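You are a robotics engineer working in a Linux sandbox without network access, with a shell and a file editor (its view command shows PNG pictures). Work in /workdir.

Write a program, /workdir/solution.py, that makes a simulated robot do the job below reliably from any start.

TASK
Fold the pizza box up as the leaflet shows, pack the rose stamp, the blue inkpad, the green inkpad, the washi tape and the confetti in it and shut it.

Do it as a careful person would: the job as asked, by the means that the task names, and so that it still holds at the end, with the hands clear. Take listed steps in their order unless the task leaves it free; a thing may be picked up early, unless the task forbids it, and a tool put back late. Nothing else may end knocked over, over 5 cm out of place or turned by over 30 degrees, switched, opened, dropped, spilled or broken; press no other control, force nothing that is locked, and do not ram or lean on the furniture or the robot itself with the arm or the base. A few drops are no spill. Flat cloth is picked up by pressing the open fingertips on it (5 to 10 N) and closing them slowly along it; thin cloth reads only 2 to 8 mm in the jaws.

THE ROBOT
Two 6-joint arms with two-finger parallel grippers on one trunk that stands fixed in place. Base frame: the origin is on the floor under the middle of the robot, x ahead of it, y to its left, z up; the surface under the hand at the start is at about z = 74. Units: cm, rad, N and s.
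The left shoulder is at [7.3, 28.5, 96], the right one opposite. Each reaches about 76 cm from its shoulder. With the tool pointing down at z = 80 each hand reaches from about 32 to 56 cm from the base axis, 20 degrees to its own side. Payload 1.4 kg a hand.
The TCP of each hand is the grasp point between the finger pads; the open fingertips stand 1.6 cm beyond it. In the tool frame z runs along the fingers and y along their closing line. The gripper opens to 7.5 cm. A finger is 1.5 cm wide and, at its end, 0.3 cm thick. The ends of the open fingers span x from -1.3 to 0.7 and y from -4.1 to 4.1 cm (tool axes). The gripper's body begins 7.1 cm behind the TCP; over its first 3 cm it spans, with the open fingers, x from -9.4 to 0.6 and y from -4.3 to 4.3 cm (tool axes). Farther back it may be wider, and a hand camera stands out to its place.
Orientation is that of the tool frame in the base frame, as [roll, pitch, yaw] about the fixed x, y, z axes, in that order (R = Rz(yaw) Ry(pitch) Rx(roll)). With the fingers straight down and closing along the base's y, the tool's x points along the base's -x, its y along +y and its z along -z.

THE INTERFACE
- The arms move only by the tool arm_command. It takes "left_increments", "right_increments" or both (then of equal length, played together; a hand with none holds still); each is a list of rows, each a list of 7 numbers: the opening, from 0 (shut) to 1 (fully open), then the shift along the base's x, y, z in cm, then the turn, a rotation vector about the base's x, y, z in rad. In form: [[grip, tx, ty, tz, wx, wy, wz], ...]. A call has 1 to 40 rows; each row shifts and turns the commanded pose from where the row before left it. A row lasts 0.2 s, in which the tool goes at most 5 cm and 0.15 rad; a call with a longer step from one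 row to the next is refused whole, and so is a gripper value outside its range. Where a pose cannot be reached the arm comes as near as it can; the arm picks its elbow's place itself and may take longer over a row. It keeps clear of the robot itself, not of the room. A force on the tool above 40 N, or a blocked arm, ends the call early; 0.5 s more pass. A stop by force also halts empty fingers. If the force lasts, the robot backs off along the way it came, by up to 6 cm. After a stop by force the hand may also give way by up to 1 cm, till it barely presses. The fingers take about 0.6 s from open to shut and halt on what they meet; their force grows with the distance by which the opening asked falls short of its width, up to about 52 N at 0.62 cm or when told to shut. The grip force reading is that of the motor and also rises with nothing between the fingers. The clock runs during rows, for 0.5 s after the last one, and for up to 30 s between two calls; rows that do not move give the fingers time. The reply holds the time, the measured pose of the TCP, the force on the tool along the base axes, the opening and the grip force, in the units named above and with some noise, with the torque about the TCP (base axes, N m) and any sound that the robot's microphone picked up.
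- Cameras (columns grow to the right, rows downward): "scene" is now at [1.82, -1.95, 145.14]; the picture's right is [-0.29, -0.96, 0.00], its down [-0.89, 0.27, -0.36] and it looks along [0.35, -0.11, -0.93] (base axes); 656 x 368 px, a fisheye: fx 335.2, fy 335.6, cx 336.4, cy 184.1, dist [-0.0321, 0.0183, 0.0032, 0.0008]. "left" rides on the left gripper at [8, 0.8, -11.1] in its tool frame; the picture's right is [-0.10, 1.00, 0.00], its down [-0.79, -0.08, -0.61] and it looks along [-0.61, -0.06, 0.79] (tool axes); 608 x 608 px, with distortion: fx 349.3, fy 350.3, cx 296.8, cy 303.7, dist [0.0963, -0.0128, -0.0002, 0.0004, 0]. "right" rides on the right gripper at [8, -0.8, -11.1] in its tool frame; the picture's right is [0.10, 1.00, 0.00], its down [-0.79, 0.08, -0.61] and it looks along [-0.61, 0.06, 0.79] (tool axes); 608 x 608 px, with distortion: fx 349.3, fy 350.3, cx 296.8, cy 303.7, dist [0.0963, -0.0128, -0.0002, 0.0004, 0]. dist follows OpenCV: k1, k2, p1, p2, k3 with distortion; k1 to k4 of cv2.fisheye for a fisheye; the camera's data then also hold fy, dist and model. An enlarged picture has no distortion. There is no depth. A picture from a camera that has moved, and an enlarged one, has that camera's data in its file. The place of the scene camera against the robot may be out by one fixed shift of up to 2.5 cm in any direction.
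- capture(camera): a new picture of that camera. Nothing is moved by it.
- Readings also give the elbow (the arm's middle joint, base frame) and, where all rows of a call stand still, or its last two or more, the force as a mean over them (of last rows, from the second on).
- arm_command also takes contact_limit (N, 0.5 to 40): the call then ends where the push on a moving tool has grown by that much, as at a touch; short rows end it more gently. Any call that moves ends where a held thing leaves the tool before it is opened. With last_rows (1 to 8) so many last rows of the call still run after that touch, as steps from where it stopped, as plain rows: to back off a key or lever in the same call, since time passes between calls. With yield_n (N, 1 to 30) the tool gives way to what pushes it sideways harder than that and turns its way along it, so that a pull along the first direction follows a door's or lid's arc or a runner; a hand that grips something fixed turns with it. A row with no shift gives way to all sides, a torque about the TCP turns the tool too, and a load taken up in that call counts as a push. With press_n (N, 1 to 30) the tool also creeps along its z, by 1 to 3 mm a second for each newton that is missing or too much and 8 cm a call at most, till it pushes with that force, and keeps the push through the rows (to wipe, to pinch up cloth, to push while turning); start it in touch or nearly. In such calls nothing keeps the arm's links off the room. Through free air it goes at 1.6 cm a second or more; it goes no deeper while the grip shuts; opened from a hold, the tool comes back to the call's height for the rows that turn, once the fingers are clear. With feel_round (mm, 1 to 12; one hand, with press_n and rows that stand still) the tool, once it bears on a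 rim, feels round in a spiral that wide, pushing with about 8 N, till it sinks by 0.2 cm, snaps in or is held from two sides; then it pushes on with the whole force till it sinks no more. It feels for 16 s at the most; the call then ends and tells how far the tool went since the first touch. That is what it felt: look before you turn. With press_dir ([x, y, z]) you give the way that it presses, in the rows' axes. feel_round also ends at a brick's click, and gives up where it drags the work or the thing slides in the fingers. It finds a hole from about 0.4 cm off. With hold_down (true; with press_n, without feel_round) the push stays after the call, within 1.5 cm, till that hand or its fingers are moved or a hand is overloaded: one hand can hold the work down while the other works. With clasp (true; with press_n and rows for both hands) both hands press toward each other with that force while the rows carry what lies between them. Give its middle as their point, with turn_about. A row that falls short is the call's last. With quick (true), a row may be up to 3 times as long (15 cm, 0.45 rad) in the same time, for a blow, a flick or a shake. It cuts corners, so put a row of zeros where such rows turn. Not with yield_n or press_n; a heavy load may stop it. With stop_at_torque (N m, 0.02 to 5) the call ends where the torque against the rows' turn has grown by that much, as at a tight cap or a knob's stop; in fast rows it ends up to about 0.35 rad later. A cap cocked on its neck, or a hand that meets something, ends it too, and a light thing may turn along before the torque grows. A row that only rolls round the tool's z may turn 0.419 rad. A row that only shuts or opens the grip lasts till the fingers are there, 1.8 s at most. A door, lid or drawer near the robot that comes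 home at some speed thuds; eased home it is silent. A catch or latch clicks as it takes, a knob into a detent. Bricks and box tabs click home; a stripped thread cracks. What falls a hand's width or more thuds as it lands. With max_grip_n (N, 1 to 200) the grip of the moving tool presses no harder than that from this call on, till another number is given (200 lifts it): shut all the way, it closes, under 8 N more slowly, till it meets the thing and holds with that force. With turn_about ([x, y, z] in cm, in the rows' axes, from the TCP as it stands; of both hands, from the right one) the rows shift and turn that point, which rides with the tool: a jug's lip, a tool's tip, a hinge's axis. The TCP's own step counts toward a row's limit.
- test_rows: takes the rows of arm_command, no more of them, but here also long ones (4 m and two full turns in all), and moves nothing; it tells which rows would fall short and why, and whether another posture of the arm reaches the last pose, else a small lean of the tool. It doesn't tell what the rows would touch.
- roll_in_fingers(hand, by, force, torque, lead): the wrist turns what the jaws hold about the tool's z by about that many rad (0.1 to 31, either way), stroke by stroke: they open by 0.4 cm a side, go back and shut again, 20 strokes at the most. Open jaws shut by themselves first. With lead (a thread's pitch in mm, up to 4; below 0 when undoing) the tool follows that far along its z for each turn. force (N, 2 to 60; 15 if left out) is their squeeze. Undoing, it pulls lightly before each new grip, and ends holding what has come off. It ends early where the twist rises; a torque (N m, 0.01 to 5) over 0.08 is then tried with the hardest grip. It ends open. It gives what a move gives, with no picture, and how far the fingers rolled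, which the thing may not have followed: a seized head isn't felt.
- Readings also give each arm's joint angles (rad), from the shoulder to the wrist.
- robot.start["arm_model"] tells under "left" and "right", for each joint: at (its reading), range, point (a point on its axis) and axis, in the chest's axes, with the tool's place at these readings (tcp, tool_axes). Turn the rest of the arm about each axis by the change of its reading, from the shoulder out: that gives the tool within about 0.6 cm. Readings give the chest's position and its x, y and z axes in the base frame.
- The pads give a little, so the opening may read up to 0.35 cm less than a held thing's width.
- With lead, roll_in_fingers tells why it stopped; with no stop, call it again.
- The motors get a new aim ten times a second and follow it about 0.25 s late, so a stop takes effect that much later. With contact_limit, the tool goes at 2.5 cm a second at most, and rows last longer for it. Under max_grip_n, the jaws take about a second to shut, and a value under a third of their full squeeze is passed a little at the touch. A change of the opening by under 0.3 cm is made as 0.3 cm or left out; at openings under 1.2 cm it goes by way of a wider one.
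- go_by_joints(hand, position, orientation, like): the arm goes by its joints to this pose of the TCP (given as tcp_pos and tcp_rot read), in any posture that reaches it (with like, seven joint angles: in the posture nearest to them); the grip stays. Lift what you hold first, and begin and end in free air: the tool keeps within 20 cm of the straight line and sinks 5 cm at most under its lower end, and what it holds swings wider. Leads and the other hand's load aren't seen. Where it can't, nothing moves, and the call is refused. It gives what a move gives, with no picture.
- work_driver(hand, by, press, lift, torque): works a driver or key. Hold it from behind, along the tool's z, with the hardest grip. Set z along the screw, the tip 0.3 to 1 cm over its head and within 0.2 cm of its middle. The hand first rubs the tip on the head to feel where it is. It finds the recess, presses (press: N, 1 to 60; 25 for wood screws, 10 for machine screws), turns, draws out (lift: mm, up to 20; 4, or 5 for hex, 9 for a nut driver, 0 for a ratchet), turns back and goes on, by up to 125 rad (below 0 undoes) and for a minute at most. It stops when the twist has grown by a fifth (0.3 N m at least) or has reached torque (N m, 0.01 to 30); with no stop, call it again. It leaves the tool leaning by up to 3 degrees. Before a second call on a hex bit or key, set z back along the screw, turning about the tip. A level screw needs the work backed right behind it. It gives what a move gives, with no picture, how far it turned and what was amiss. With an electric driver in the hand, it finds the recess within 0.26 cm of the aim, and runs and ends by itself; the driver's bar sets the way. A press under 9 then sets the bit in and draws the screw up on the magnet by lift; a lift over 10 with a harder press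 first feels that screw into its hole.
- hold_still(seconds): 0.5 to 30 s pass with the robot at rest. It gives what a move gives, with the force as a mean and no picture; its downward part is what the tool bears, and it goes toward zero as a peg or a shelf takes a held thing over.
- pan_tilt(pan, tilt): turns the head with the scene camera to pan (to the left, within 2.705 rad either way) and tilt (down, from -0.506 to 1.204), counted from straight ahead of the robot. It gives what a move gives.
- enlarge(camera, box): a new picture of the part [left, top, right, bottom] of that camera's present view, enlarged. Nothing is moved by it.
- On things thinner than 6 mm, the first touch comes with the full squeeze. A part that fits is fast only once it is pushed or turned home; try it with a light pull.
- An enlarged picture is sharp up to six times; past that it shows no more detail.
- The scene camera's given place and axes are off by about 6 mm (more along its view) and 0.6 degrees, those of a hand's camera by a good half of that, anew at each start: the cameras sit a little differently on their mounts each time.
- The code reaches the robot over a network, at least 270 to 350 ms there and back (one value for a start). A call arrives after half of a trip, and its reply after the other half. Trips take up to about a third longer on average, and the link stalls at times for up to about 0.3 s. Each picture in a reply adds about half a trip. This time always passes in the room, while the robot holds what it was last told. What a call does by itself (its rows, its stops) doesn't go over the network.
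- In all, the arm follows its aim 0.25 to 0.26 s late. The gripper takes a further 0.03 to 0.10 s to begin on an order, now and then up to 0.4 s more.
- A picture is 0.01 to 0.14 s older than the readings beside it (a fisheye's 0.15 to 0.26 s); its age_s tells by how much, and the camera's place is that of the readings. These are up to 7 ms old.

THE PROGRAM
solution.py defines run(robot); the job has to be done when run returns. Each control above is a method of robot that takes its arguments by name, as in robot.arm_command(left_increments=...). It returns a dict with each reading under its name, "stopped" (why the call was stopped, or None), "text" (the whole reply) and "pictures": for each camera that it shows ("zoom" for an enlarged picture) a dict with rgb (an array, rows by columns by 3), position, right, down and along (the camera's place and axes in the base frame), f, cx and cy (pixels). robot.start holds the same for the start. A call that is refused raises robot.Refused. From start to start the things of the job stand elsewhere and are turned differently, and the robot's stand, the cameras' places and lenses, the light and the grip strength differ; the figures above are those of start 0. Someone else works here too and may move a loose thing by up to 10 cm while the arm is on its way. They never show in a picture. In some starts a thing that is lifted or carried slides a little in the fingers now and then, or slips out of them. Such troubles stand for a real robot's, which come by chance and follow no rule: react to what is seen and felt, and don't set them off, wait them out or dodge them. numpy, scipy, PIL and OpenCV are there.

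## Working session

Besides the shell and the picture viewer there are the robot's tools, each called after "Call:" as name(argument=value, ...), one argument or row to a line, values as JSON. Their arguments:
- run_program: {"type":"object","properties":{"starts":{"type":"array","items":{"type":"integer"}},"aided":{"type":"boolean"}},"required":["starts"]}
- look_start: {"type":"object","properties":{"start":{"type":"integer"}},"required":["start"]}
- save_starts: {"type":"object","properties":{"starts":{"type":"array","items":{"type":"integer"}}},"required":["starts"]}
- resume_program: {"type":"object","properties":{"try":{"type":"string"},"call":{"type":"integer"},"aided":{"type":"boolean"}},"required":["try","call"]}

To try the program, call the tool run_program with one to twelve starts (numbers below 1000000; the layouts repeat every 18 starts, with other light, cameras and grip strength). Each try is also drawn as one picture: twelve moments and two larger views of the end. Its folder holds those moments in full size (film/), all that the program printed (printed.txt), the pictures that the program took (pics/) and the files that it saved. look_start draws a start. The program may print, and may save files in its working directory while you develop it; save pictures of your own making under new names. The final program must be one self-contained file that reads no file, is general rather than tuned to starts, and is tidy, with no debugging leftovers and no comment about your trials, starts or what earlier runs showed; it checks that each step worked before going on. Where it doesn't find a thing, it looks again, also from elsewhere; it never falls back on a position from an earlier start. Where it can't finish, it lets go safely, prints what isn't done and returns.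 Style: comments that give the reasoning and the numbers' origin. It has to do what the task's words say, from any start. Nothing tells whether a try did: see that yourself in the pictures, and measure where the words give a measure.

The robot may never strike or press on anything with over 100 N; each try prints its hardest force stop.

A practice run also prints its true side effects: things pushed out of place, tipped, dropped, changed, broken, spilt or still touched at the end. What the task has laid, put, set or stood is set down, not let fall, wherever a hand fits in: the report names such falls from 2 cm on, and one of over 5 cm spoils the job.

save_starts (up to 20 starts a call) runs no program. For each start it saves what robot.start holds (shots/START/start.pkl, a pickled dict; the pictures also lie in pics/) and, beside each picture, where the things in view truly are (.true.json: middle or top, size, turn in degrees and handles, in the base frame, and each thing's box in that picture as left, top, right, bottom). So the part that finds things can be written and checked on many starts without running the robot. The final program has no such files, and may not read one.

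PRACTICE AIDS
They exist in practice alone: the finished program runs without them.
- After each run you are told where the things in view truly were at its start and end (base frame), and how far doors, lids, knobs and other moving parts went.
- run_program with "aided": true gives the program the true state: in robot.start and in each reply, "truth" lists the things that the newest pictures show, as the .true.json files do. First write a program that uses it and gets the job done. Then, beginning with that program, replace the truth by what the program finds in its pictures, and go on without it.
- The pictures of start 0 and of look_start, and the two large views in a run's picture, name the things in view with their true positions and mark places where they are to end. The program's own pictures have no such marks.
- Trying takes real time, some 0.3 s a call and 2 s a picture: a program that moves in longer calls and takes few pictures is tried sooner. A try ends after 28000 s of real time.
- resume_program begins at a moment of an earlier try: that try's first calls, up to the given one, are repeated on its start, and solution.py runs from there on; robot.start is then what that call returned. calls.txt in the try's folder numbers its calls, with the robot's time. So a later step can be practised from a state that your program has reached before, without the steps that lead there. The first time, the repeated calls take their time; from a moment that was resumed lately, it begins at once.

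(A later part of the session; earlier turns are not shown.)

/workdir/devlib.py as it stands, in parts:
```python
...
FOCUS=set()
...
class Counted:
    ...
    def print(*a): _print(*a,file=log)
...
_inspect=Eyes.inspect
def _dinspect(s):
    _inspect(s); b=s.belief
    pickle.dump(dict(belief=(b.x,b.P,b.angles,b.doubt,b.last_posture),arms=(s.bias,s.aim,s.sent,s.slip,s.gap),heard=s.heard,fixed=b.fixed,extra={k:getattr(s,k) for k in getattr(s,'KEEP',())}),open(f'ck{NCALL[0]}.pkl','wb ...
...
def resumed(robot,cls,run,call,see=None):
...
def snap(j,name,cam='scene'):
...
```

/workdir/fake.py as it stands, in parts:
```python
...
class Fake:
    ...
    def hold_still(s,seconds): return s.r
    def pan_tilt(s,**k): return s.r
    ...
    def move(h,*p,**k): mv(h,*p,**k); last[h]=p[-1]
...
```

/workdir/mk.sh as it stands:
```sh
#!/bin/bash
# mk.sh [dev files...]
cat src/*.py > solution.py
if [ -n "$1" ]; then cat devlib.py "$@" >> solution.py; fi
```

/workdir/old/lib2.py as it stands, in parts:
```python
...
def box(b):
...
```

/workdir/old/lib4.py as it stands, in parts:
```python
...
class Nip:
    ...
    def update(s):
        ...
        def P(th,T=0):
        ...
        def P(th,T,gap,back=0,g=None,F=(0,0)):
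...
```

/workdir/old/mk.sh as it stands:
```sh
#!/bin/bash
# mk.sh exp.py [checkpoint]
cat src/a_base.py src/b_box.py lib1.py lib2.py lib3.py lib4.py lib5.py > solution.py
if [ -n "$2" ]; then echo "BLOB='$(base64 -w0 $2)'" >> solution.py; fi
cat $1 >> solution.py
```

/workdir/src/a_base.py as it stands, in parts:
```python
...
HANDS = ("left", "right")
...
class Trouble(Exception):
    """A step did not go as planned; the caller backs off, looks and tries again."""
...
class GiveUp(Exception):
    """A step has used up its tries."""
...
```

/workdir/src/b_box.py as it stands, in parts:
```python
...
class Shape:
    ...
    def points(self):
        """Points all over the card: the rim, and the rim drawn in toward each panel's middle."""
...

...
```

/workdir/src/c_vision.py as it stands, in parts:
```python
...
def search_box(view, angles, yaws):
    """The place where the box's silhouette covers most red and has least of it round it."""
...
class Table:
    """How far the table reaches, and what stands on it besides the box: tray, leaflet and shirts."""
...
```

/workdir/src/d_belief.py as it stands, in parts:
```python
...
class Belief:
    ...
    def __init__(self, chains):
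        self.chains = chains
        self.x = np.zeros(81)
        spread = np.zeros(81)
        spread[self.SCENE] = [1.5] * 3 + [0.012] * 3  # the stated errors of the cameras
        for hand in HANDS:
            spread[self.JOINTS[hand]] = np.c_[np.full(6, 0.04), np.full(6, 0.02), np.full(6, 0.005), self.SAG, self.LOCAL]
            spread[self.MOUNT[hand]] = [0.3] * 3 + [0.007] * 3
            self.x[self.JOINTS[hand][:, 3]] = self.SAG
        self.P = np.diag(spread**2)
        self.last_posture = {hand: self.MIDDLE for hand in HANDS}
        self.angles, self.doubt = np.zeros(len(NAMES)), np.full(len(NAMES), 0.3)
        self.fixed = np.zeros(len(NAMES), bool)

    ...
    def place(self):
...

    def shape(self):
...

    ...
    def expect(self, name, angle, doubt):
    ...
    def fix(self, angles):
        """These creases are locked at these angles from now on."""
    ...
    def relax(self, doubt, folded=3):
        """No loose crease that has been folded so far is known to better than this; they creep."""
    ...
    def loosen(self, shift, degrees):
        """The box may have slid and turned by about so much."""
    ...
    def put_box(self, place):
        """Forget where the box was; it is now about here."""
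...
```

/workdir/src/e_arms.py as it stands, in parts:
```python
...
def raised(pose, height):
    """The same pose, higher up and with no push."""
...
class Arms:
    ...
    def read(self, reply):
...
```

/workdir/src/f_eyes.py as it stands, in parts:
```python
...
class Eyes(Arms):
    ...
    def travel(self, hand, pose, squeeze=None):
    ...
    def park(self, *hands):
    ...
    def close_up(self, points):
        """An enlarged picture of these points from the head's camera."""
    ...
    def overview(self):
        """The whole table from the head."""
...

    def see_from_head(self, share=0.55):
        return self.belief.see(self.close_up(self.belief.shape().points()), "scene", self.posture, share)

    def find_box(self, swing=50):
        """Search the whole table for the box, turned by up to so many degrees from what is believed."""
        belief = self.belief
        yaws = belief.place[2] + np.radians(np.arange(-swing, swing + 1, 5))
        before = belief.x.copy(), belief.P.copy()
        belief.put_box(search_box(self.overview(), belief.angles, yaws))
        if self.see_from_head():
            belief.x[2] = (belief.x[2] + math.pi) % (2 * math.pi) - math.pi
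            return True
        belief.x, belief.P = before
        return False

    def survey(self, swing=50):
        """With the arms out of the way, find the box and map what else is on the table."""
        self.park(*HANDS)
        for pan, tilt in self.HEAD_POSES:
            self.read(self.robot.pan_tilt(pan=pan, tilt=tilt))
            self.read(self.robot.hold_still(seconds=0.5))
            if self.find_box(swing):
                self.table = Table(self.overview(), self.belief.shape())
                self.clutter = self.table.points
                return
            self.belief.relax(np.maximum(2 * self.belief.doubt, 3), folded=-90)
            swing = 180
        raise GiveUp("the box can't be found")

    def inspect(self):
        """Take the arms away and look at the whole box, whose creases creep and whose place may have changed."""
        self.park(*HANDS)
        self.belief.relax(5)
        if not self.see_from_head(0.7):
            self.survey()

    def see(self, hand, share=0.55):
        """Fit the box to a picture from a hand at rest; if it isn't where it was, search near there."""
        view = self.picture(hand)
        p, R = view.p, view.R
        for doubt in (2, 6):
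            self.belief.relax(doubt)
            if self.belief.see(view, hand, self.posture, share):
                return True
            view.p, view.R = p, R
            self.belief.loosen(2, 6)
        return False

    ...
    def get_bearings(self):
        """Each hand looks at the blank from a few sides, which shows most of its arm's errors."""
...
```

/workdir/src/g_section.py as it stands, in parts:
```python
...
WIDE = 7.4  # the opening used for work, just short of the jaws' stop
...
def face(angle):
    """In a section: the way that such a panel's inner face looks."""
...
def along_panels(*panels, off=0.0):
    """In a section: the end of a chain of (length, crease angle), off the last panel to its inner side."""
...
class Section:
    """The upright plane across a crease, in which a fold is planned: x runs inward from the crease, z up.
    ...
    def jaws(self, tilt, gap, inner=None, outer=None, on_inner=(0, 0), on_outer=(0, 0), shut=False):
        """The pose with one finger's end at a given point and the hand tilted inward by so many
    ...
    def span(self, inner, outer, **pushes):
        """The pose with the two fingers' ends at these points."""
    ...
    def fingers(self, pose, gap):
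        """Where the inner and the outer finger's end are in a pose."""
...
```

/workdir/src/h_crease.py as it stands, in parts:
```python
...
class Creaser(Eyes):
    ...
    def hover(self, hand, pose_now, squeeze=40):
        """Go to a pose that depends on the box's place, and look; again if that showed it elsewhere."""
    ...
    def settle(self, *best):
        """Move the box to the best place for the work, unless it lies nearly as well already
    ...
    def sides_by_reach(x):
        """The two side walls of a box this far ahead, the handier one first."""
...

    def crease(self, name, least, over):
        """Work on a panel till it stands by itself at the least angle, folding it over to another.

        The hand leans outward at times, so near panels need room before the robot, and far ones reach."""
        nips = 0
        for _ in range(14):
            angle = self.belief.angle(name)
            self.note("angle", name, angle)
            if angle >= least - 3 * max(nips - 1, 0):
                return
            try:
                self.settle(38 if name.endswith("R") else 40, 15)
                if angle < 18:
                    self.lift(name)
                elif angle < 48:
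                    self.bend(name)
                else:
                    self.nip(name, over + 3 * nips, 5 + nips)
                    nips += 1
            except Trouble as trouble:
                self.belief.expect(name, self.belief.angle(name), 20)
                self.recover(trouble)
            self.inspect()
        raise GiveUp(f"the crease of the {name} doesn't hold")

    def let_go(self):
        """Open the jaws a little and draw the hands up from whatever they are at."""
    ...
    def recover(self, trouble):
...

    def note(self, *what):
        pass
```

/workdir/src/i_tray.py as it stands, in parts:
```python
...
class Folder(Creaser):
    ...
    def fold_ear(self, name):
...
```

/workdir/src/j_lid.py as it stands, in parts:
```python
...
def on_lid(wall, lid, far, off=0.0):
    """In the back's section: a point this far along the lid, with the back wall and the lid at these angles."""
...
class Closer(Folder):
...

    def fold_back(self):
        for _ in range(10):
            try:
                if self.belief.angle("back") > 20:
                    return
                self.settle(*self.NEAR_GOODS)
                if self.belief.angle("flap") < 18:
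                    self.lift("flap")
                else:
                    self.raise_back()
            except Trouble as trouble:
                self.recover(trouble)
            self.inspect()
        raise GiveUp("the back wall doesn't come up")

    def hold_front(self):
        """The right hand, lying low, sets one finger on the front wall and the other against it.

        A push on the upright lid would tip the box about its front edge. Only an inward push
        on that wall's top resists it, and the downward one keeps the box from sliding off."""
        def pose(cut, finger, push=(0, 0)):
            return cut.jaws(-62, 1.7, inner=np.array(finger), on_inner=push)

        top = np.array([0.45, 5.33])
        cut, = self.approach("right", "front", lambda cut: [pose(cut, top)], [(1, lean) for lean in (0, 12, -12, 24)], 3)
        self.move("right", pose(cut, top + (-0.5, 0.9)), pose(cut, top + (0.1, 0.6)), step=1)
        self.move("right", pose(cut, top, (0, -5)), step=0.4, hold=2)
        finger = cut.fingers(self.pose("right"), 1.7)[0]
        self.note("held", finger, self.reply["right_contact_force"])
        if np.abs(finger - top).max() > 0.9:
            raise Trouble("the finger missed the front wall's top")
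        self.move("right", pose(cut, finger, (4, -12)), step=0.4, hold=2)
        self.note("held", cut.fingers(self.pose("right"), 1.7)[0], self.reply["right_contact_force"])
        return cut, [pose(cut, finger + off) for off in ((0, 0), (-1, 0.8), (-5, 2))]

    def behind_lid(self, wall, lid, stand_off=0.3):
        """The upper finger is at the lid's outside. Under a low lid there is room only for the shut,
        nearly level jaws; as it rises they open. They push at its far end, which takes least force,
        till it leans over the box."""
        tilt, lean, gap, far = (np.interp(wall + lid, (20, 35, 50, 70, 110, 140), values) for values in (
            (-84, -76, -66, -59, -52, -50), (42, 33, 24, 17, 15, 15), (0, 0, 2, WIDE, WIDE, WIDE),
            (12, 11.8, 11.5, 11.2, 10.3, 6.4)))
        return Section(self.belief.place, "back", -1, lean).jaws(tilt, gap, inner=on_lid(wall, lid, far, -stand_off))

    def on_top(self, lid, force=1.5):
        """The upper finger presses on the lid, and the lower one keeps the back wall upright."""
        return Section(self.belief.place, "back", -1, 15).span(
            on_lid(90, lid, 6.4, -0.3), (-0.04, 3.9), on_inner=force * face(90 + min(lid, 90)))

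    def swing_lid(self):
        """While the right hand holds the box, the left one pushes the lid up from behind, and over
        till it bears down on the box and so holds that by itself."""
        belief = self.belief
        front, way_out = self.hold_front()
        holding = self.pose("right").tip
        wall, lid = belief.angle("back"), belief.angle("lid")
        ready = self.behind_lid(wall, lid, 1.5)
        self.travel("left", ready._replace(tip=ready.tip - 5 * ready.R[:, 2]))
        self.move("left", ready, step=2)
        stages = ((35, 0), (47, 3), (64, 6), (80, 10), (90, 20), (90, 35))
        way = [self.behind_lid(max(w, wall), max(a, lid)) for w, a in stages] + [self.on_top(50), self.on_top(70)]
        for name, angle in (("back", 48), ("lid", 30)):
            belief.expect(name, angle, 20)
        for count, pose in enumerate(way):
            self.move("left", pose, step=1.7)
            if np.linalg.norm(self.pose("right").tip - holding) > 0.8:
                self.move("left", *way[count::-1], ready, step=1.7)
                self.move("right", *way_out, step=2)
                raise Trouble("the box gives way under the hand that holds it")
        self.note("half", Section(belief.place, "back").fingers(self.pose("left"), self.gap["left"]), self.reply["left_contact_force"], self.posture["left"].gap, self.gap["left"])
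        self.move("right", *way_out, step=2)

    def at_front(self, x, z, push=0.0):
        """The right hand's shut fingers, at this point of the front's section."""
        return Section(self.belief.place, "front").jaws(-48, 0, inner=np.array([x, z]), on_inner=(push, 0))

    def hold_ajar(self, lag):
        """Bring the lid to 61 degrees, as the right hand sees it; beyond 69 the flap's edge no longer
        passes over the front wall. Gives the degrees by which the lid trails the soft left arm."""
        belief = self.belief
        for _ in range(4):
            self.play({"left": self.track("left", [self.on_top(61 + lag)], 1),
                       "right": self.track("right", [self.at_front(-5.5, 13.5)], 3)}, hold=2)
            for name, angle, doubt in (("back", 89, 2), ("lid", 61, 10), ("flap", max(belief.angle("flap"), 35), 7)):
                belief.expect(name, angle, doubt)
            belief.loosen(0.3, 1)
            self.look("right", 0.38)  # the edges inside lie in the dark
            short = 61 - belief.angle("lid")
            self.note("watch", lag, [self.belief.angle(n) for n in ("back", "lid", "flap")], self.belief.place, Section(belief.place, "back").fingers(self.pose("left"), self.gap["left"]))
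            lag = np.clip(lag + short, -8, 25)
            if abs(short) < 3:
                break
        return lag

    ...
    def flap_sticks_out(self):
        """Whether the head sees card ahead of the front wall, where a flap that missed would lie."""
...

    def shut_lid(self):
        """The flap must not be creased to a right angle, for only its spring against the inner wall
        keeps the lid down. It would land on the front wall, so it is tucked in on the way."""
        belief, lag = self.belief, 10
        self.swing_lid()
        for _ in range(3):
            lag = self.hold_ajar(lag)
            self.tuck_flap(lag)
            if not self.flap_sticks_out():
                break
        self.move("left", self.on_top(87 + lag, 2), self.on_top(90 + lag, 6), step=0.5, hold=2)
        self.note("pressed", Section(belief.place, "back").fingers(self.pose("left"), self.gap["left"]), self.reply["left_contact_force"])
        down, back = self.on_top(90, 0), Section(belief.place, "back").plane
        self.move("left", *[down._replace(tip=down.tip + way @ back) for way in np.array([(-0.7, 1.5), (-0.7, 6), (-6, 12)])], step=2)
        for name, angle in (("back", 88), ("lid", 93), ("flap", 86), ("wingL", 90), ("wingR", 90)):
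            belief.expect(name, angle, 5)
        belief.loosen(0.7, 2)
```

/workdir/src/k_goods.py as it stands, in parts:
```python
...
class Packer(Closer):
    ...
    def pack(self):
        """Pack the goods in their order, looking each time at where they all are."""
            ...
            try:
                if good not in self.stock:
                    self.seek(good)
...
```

View /workdir/runs/080_start13/see003.jpg

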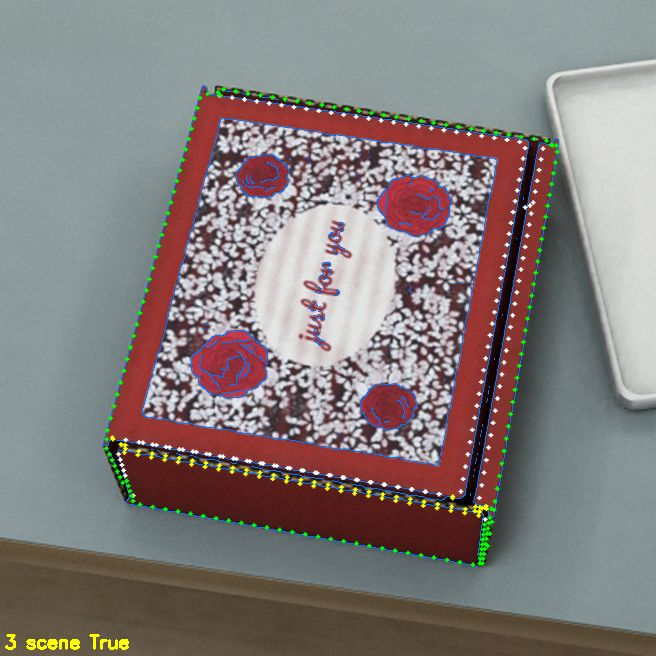

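```bash
cd /workdir && python - <<'E'
def sub(f,a,b,c=1):
    s=open(f).read(); assert s.count(a)>=1,(f,a); open(f,'w').write(s.replace(a,b) if c==0 else s.replace(a,b,c))
f='src/j_lid.py'
s=open(f).read()
a=s.index('    def fold_back'); b=s.index('    def hold_front')
s=s[:a]+'''    def fold_back(self):
        """Raise the back wall. The flap and the wings are creased first, while the table still backs
        the lid; the flap before the wings, for the hand that lifts it would flatten them."""
        for tries in range(6):
            if self.belief.angle("back") > 20:
                return
            self.crease("flap", 15 if tries else 18)
            for name in ("wingL", "wingR"):
                self.crease(name, 80 if tries else 86, 163)
            self.settle(*self.NEAR_GOODS)
            if self.belief.angle("flap") > 14:
                self.attempt(self.raise_back)
        raise GiveUp("the back wall doesn't come up")

'''+s[b:]
a=s.index('    def behind_lid'); b=s.index('    def at_front')
s=s[:a]+'''    def behind_lid(self, wall, lid, stand_off=0.3):
        """The upper finger is at the lid's outside. Under a low lid there is room only for the shut,
        nearly level jaws; as it rises they open. They push at its far end, which takes least force,
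        till it leans over the box."""
        tilt, lean, gap, far = (np.interp(wall + lid, (20, 35, 50, 70, 110, 125), values) for values in (
            (-84, -76, -66, -59, -52, -50), (42, 33, 24, 17, 15, 15), (0, 0, 2, WIDE, WIDE, WIDE),
            (12, 11.8, 11.5, 11.2, 10.3, 6.0)))
        return Section(self.belief.place, "back", -1, lean).jaws(tilt, gap, inner=on_lid(wall, lid, far, -stand_off))

    def behind_wall(self, wall, stand_off=0.3):
        """The shut fingers are at the back wall's outside, just under the lid."""
        return Section(self.belief.place, "back", -1, 15).jaws(-58, 0, inner=along_panels((4.2, wall), off=-stand_off))

    def on_top(self, lid, force=1.5, behind=0.0):
        """The upper finger presses on the lid, and the lower one keeps the back wall upright. That one
        comes down at some distance behind the wall, or it would land on the hinge."""
        return Section(self.belief.place, "back", -1, 15).span(
            on_lid(90, lid, 6.4 - 1.2 * behind, -0.3), (-0.04 - behind, 3.9), on_inner=force * face(90 + min(lid, 90)))

    def swing_lid(self):
        """While the right hand holds the box, the left one pushes the lid up from behind, and over
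        till it bears down on the box and so holds that by itself."""
        front, way_out = self.hold_front()
        holding = self.pose("right").tip
        wall, lid = self.belief.angle("back"), self.belief.angle("lid")
        if lid < 22 or wall < 40:
            ready = self.behind_lid(wall, lid, 1.5)
            way = [self.behind_lid(max(w, wall), max(a, lid)) for w, a in ((35, 0), (47, 3), (64, 6), (80, 10), (90, 20), (90, 35))]
            way += [self.on_top(50, 1, 1.1), self.on_top(58, 1, 0.8)]
        else:  # pushed on, a lid that has been folded before would put its wings down on the ears
            ready = self.behind_wall(wall, 1.5)
            way = [self.behind_wall(max(w, wall)) for w in (60, 75, 90)] + [self.on_top(lid - 8, 0)]
        way.append(self.on_top(63))
        self.travel("left", ready._replace(tip=ready.tip - 5 * ready.R[:, 2]))
        self.move("left", ready, step=2)
        for count, pose in enumerate(way):
            self.move("left", pose, step=1.7)
            self.note("swing", Section(self.belief.place, "back").fingers(self.pose("left"), self.gap["left"]), self.reply["left_contact_force"])
            if np.linalg.norm(self.pose("right").tip - holding) > 0.8:
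                self.move("left", *way[count::-1], ready, step=1.7)
                self.move("right", *way_out, step=2)
                raise Trouble("the box gives way under the hand that holds it")
        self.move("right", *way_out, step=2)

'''+s[b:]
a=s.index('    def shut_lid')
s=s[:a]+'''    def press_lid(self, lag=0.0):
        """Press the lid home, and draw the lower finger up behind the back wall."""
        self.move("left", self.on_top(87 + lag, 2), self.on_top(90 + lag, 6), step=0.5, hold=2)
        self.note("pressed", Section(self.belief.place, "back").fingers(self.pose("left"), self.gap["left"]), self.reply["left_contact_force"])
        down, plane = self.on_top(90, 0), Section(self.belief.place, "back").plane
        self.move("left", *[down._replace(tip=down.tip + way @ plane) for way in np.array([(-0.7, 1.5), (-0.7, 6), (-6, 12)])], step=2)

    def shut_lid(self):
        """The flap must not be creased to a right angle, for only its spring against the inner wall
        keeps the lid down. It would land on the front wall, so it is tucked in on the way."""
        lid, lag = self.belief.angle("lid"), 2.0
        self.belief.loosen(0.7, 2)
        if lid > 68 and self.belief.angle("back") > 75:  # it stands so only with its flap in
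            self.hover("left", lambda: raised(self.on_top(lid, 0, 1), 6))
            self.move("left", self.on_top(lid, 0, 1), self.on_top(lid), step=1)
        else:
            self.swing_lid()
            for _ in range(3):
                lag = self.hold_ajar(lag)
                self.tuck_flap(lag)
                if not self.flap_sticks_out():
                    break
        self.press_lid(lag)

    # Back wall, lid and flap: shut, and as they spring back from one stage or another of the shutting.
    LID_STATES = ((88, 92, 88), (50, 47, 55), (50, 25, 43), (45, 3, 43), (28, 0, 43))

    def is_shut(self):
        """Look at the box, whose lid may have come to rest in any way."""
        self.inspect(*[dict(zip(("back", "lid", "flap"), state)) for state in self.LID_STATES])
        self.note("lid is", self.belief.angles[4:7])
        return self.belief.angle("back") + self.belief.angle("lid") > 174 and not self.flap_sticks_out()


'''
s=s.replace("        self.note(\"watch\"","        self.note(\"watch\"")
open(f,'w').write(s)

f='src/f_eyes.py'
s=open(f).read()
a=s.index('    def see_from_head'); b=s.index('    def see(self, hand')
s=s[:a]+'''    def see_from_head(self, share=0.55):
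        return self.belief.see(self.close_up(self.belief.shape().points()), "scene", self.posture, share)

    def find_box(self, swing, share):
        """Search the whole table for the box, turned by up to so many degrees from what is believed."""
        belief = self.belief
        yaws = belief.place[2] + np.radians(np.arange(-swing, swing + 1, 5))
        before = belief.x.copy(), belief.P.copy()
        belief.put_box(search_box(self.overview(), belief.angles, yaws))
        if self.see_from_head(share):
            belief.x[2] = (belief.x[2] + math.pi) % (2 * math.pi) - math.pi
            return True
        belief.x, belief.P = before
        return False

    def in_any_of(self, states, test):
        """Whether a test holds with the creases as believed, or else near the angles of one of these states."""
        for state in states or [{}]:
            for name, angle in state.items():
                self.belief.expect(name, angle, 9)
            if test():
                return True
        return False

    def survey(self, *states, swing=50):
        """With the arms out of the way, find the box and map what else is on the table."""
        self.park(*HANDS)
        for pan, tilt in self.HEAD_POSES:
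            self.read(self.robot.pan_tilt(pan=pan, tilt=tilt))
            self.read(self.robot.hold_still(seconds=0.5))
            if self.in_any_of(states, lambda: self.find_box(swing, 0.65 if states else 0.55)):
                self.table = Table(self.overview(), self.belief.shape())
                self.clutter = self.table.points
                return
            self.belief.relax(np.maximum(2 * self.belief.doubt, 3), folded=-90)
            swing = 180
        raise GiveUp("the box can't be found")

    def inspect(self, *states):
        """Take the arms away and look at the whole box, whose creases creep and whose place may have changed."""
        self.park(*HANDS)
        self.belief.relax(5)
        if not self.in_any_of(states, lambda: self.see_from_head(0.7)):
            self.survey(*states)

'''+s[b:]
open(f,'w').write(s)

f='src/h_crease.py'
sub(f,'def crease(self, name, least, over):','def crease(self, name, least, over=150):')
sub(f,'''    def note(self''','''    def attempt(self, work, *what):
        """Try a piece of work, and look at what has come of it."""
        try:
            work(*what)
        except Trouble as trouble:
            self.recover(trouble)
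        self.inspect()

    def note(self''')
f='src/k_goods.py'
sub(f,"        self.settle(*self.NEAR_GOODS)\n        self.survey()\n","        self.survey()\n")
sub(f,'''                if good not in self.stock:''','''                self.settle(*self.NEAR_GOODS)
                if good not in self.stock:''')
open('src/l_run.py','w').write('''

# ---------------------------------------------------------------- the job

class Job(Packer):
    """The steps in the leaflet's order. Each does what is still missing, so it can be begun anew."""

    def find_blank(self):
        self.survey(swing=180)
        self.get_bearings()
        self.survey()

    def fold_sides(self):
        for name in self.sides_by_reach(self.belief.place[0]):
            self.crease(name, 78)

    def fold_ears(self):
        for name in ("earBL", "earBR", "earFL", "earFR"):
            self.fold_ear(name)

    def shut(self):
        """Shut the lid; where that fails, see first that the goods still lie as they should."""
        for _ in range(5):
            try:
                self.shut_lid()
            except Trouble as trouble:
                self.recover(trouble)
            if self.is_shut():
                return
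            if self.belief.angle("back") < 75:
                self.pack()
                self.settle(*self.NEAR_GOODS)
        raise GiveUp("the lid doesn't stay shut")

    def see_through(self, step):
        for tries in range(4):
            try:
                if tries:
                    self.survey()
                return step()
            except Trouble as trouble:
                self.recover(trouble)
        raise GiveUp("the trouble keeps coming back")


def run(robot):
    job = Job(robot)
    steps = {"finding the box": job.find_blank, "the side walls": job.fold_sides, "the ears": job.fold_ears,
             "the front wall": job.fold_front, "the wings, flap and back wall": job.fold_back,
             "packing": job.pack, "shutting the lid": job.shut}
    for count, step in enumerate(steps.values()):
        try:
            job.see_through(step)
        except GiveUp as reason:
            job.let_go()
            print(f"{reason}; not done: {', '.join(list(steps)[count:])}")
            return
    print("the box is folded, packed and shut")
''')
sub('src/d_belief.py',"        self.P = np.diag(spread**2)\n","        self.P = np.diag(spread**2)\n        self.put_box((40, 15, 0))  # a mere seed; the box is searched for all over the table\n")
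f='devlib.py'
sub(f,'def _dinspect(s):\n    _inspect(s);','def _dinspect(s,*a):\n    _inspect(s,*a);')
E
cat > x4.py <<'E'
@guarded
def run(robot):
    j=resumed(robot,Job,'075_start13',595); j.belief.fix(j.LOCKED)
    FOCUS.update({'back','lid','flap','wingL','wingR'})
    tuck=j.tuck_flap; n=[0]
    def tuck_flap(lag):
        n[0]+=1
        if n[0]==1: j.move('left',j.on_top(84),step=.7); j.move("right", j.at_front(-7, 12), step=2); j.note('sabotaged')
        elif n[0]==2: raise Trouble('dev')
        else: tuck(lag)
    j.tuck_flap=tuck_flap
    j.shut(); snap(j,'shut')
E
./mk.sh x4.py
```

```text
(no output)
```

Call:
resume_program(
  try="075_start13",
  call=595,
  aided=true,
)

```text
start 13: the program ran to its end; ended at 1345 s after 35 calls; force stops 0; side effects: none; picture: runs/081_start13/film.png
truly, at the start (base frame, cm): pizza box middle [52.3, 23.0, 74.1], turned -2.0 degrees; rose stamp middle [45.7, -13.5, 75.4], turned 23.0 degrees; pizza box inside top [52.3, 23.1, 74.2], turned -2.0 degrees; blue inkpad middle [43.4, -6.7, 75.3], turned 14.0 degrees; green inkpad middle [50.2, -4.6, 75.3], turned 21.0 degrees; washi tape middle [52.5, -11.4, 75.3], turned 18.0 degrees; confetti middle [51.2, -19.4, 75.4], turned 18.0 degrees; pizza box left front ear middle [41.3, 13.7, 74.1], turned to -0.0 degrees (shut 90.0, open 0.0); pizza box left side middle [41.6, 23.3, 74.1], turned to -0.0 degrees (shut 90.0, open 0.0); pizza box front wall middle [52.0, 13.3, 74.1], turned to -0.0 degrees (shut 90.0, open 0.0); pizza box wall top middle [51.9, 10.5, 74.1], turned to -0.0 degrees (shut 90.0, open 0.0); pizza box left back ear middle [42.0, 32.9, 74.1], turned to 0.0 degrees (shut 90.0, open 0.0); pizza box inner wall middle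 [51.8, 7.6, 74.1], turned to -0.0 degrees (shut 90.0, open 0.0); pizza box back wall middle [52.7, 32.6, 74.1], turned to -0.0 degrees (shut 90.0, open 0.0); pizza box left lid wing middle [43.3, 42.5, 74.1], turned to 0.0 degrees (shut 90.0, open 0.0); pizza box right front ear middle [62.6, 12.9, 74.1], turned to -0.0 degrees (shut 90.0, open 0.0)
truly, at the end (base frame, cm): pizza box middle [38.7, 6.5, 74.1], turned -1.0 degrees; rose stamp middle [38.5, 10.1, 75.2], turned 88.0 degrees; pizza box inside top [38.7, 6.7, 74.2], turned -1.0 degrees; blue inkpad middle [34.3, 9.6, 75.2], turned -1.0 degrees; green inkpad middle [34.1, 4.8, 75.2], turned 89.0 degrees; washi tape middle [40.2, 4.4, 75.1], turned -14.0 degrees; confetti middle [44.3, 7.9, 75.2], turned -44.0 degrees; pizza box lid flap middle [38.9, 15.0, 92.8], turned to 42.1 degrees (shut 90.0, open 0.0); pizza box left lid wing middle [31.1, 14.9, 84.9], turned to 88.7 degrees (shut 90.0, open 0.0); pizza box lid middle [38.9, 16.7, 84.7], turned to 42.7 degrees (shut 90.0, open 0.0); pizza box left back ear middle [33.6, 13.5, 76.6], turned to 88.6 degrees (shut 90.0, open 0.0); pizza box right lid wing middle [46.5, 14.6, 84.9], turned to 92.4 degrees (shut 90.0, open 0.0); pizza box back wall middle [38.9, 15.3, 76.1], turned to 49.4 degrees (shut 90.0, open 0.0)
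truly, parts that move: pizza box left front ear turns from 90 (shut) to 0 (open) degrees: -0 at the start, -0 to 90 on the way, 89.6 at the end; pizza box left side turns from 90 (shut) to 0 (open) degrees: -0 at the start, -0 to 90.8 on the way, 90.7 at the end; pizza box front wall turns from 90 (shut) to 0 (open) degrees: -0 at the start, -0 to 90.5 on the way, 89.5 at the end; pizza box wall top turns from 90 (shut) to 0 (open) degrees: -0 at the start, -0 to 83.9 on the way, 83.9 at the end; pizza box left back ear turns from 90 (shut) to 0 (open) degrees: 0 at the start, 0 to 90 on the way, 88.6 at the end; pizza box inner wall turns from 90 (shut) to 0 (open) degrees: -0 at the start, -0 to 95.4 on the way, 95.2 at the end; pizza box back wall turns from 90 (shut) to 0 (open) degrees: -0 at the start, -0 to 90.5 on the way, 49.4 at the end; pizza box left lid wing turns from 90 (shut) to 0 (open) degrees: 0 at the start, 0 to 89 on the way, 88.7 at the end
```

```bash
cd /workdir && sed 's/wingL=[0-9]* //;s/wingR=[0-9]* //' runs/081_start13/log.txt
```

```text
1292/598 style front [1 0] 0.14 | flap=43 lid=-0 back=29 [38.9 7.4 -2] z74.1
1302/602 held [0.25 5.15] [-0.1 -0.5 7.7] | flap=43 lid=-0 back=29 [38.9 7.4 -2] z74.1
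1306/603 held [0.45 4.96] [0.3 -1.2 12.4] | flap=43 lid=-0 back=29 [38.9 7.4 -2] z74.1
1312/606 swing [[-14.33 9.84] [-14.4 9.6]] [1.3 0 -1.6] | flap=43 lid=-0 back=29 [38.9 7.4 -2] z74.1
1313/607 swing [[-11.5 12.43] [-12.33 10.61]] [1.9 4.2 -1.7] | flap=43 lid=2 back=29 [38.9 7.4 -2] z74.1
1315/608 swing [[-6.56 15.26] [-10.38 8.92]] [-0.7 1 -0.8] | flap=43 lid=4 back=29 [38.9 7.4 -2] z74.1
1316/609 swing [[-1.43 15.9] [-5.64 9.81]] [2.7 2 -1.5] | flap=43 lid=6 back=29 [38.9 7.4 -2] z74.1
1318/610 swing [[3.13 15.18] [-1.44 9.37]] [0.8 2.4 -0.4] | flap=43 lid=18 back=90 [38.9 7.4 -2] z74.1
1319/611 swing [[3.12 10.91] [-1.55 5.17]] [-0.2 1.8 3] | flap=43 lid=30 back=90 [38.9 7.4 -2] z74.1
1321/612 swing [[3.83 9.39] [-0.88 4.44]] [-0.4 0.6 2.4] | flap=43 lid=44 back=90 [38.9 7.4 -2] z74.1
1322/613 swing [[4.47 8.76] [-0.77 4.25]] [0 0.8 0.7] | flap=42 lid=53 back=90 [38.9 7.4 -2] z74.1
1323/614 swing [[5.16 8.3] [-0.53 3.91]] [3.3 1.7 -0.8] | flap=42 lid=61 back=90 [38.9 7.4 -2] z74.1
1327/617 watch 2 [88.96 61.63 41.08] [38.31 7.59 -0.04] [[5.03 8.3] [-0.66 3.91]] | flap=42 lid=60 back=90 [38.9 7.3 -2] z74.1
1331/619 sabotaged | flap=42 lid=80 back=90 [38.8 6.8 -2] z74.1
1331/620 red 0.47 | flap=42 lid=80 back=90 [38.8 6.8 -2] z74.1
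1333/622 watch 1.37 [89.03 61.84 41.67] [38.13 6.99 -0.04] [[4.76 8.3] [-0.85 3.8]] | flap=42 lid=64 back=87 [38.7 6.6 -2] z74.1
trying again: dev
   see#4 scene True [155 208] {'flap': 46, 'lid': 46, 'back': 51} [-0.5 0.2 -0.8]
1343/628 lid is [100.33 88.25 88] | flap=42 lid=43 back=49 [38.7 6.5 -1] z74.1
1343/629 red -0.02 | flap=42 lid=43 back=49 [38.7 6.5 -1] z74.1
```

View /workdir/runs/081_start13/see004.jpg

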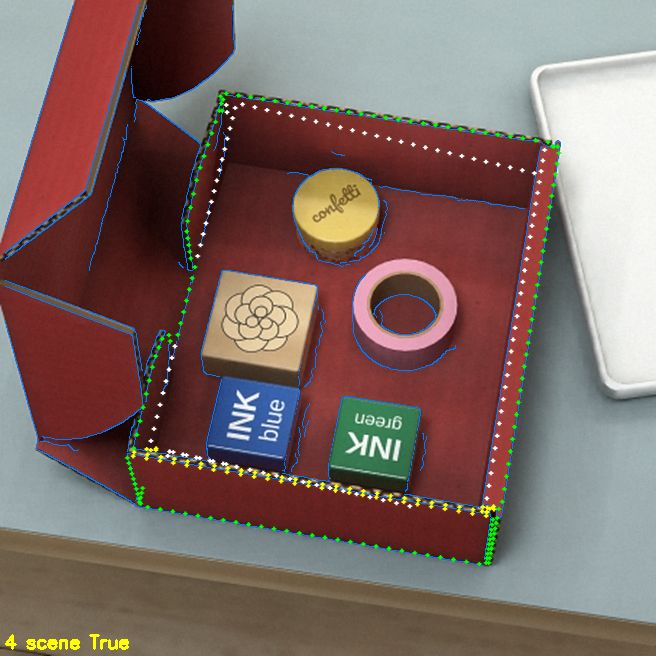

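```bash
cd /workdir && sed -n '/^def silhouette/,/^class Table/p' src/c_vision.py; cat lib.py
```

```text
def silhouette(shape, view):
    """The cells of the map that the box covers as this camera sees it."""
    mask = np.zeros((len(MAP_X), len(MAP_Y)), np.uint8)
    for k in range(len(NAMES)):
        rays = shape.outline(k) - view.p
        cv2.fillPoly(mask, [np.round(cells(view.p + rays * (TABLE - view.p[2]) / rays[:, 2:])).astype(np.int32)], 1)
    return mask


def distance_to(mask):
    return ndimage.distance_transform_edt(mask == 0) * CELL


def search_box(view, angles, yaws):
    """The place where the box's silhouette covers most red and has least of it round it."""
    flat, shown = from_above(view)
    red = np.where(redness(flat) > 0.28, 1, -1).astype(np.float32) * shown
    middle = len(MAP_X) // 2, len(MAP_Y) // 2 - 30  # about where the box is worked on
    best = -np.inf, None
    for yaw in yaws:
        stamp = silhouette(Shape((MAP_X[middle[0]], MAP_Y[middle[1]], yaw), angles), view).astype(np.float32)
        stamp = 2 * stamp - cv2.dilate(stamp, np.ones((9, 9)))
        score = cv2.filter2D(red, -1, stamp, anchor=middle[::-1], borderType=cv2.BORDER_CONSTANT)
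        row, column = np.unravel_index(score.argmax(), score.shape)
        best = max(best, (score.max(), (MAP_X[row], MAP_Y[column], yaw)), key=lambda found: found[0])
    return best[1]


class Table:
import glob as _g
for _p in sorted(_g.glob('/workdir/src/*.py'))+['/workdir/devlib.py']: exec(compile(open(_p).read(),_p,'exec'))
fm=_f
def resee(f,prep=None,share=.55):
    import os
    d=pickle.load(open(f,'rb')); st=pickle.load(open(os.path.dirname(f)+'/start.pkl','rb'))
    b=Belief({h:Chain(st,h) for h in HANDS}); b.x,b.P,b.angles,b.doubt,b.last_posture=d['prior']
    v=View.__new__(View); v.__dict__=dict(d['view']); v.rgb=cv2.imdecode(d['png'],1); v.hidden=np.zeros(v.rgb.shape[:2],np.uint8); v.p,v.R=d['raw']
    if prep: prep(b,d)
    t=time.process_time(); ok=b.see(v,d['camera'],{h:Posture(*q) for h,q in d['post'].items()},share); t=time.process_time()-t
    return ok,b,v,d,{k:round(b.angle(k)-a,1) for k,a in d['angles'].items() if abs(b.angle(k)-a)>2.5},t
```

```bash
cd /workdir && ls && wc -l src/*.py && cat mk.sh && cat src/l_run.py
```

```text
ck0.pkl
dev0.py
devlib.py
fake.py
lib.py
mk.sh
mont.py
old
pics
runs
shots
solution.py
src
start0
t1.py
t10.py
t11.py
t12.py
t13.py
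t14.py
t15.py
t2.py
t3.py
t4.py
t5.py
t6.py
t7.py
t8.py
t9.py
w
x1.py
x2.py
x3.py
x4.py
   179 src/a_base.py
   122 src/b_box.py
   270 src/c_vision.py
   210 src/d_belief.py
   229 src/e_arms.py
   123 src/f_eyes.py
    72 src/g_section.py
   275 src/h_crease.py
   253 src/i_tray.py
   209 src/j_lid.py
   266 src/k_goods.py
    58 src/l_run.py
  2266 total
#!/bin/bash
# mk.sh [dev files...]
cat src/*.py > solution.py
if [ -n "$1" ]; then cat devlib.py "$@" >> solution.py; fi


# ---------------------------------------------------------------- the job

class Job(Packer):
    """The steps in the leaflet's order. Each does what is still missing, so it can be begun anew."""

    def find_blank(self):
        self.survey(swing=180)
        self.get_bearings()
        self.survey()

    def fold_sides(self):
        for name in self.sides_by_reach(self.belief.place[0]):
            self.crease(name, 78)

    def fold_ears(self):
        for name in ("earBL", "earBR", "earFL", "earFR"):
            self.fold_ear(name)

    def shut(self):
        """Shut the lid; where that fails, see first that the goods still lie as they should."""
        for _ in range(5):
            try:
                self.shut_lid()
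            except Trouble as trouble:
                self.recover(trouble)
            if self.is_shut():
                return
            if self.belief.angle("back") < 75:
                self.pack()
                self.settle(*self.NEAR_GOODS)
        raise GiveUp("the lid doesn't stay shut")

    def see_through(self, step):
        for tries in range(4):
            try:
                if tries:
                    self.survey()
                return step()
            except Trouble as trouble:
                self.recover(trouble)
        raise GiveUp("the trouble keeps coming back")


def run(robot):
    job = Job(robot)
    steps = {"finding the box": job.find_blank, "the side walls": job.fold_sides, "the ears": job.fold_ears,
             "the front wall": job.fold_front, "the wings, flap and back wall": job.fold_back,
             "packing": job.pack, "shutting the lid": job.shut}
    for count, step in enumerate(steps.values()):
        try:
            job.see_through(step)
        except GiveUp as reason:
            job.let_go()
            print(f"{reason}; not done: {', '.join(list(steps)[count:])}")
            return
    print("the box is folded, packed and shut")
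```

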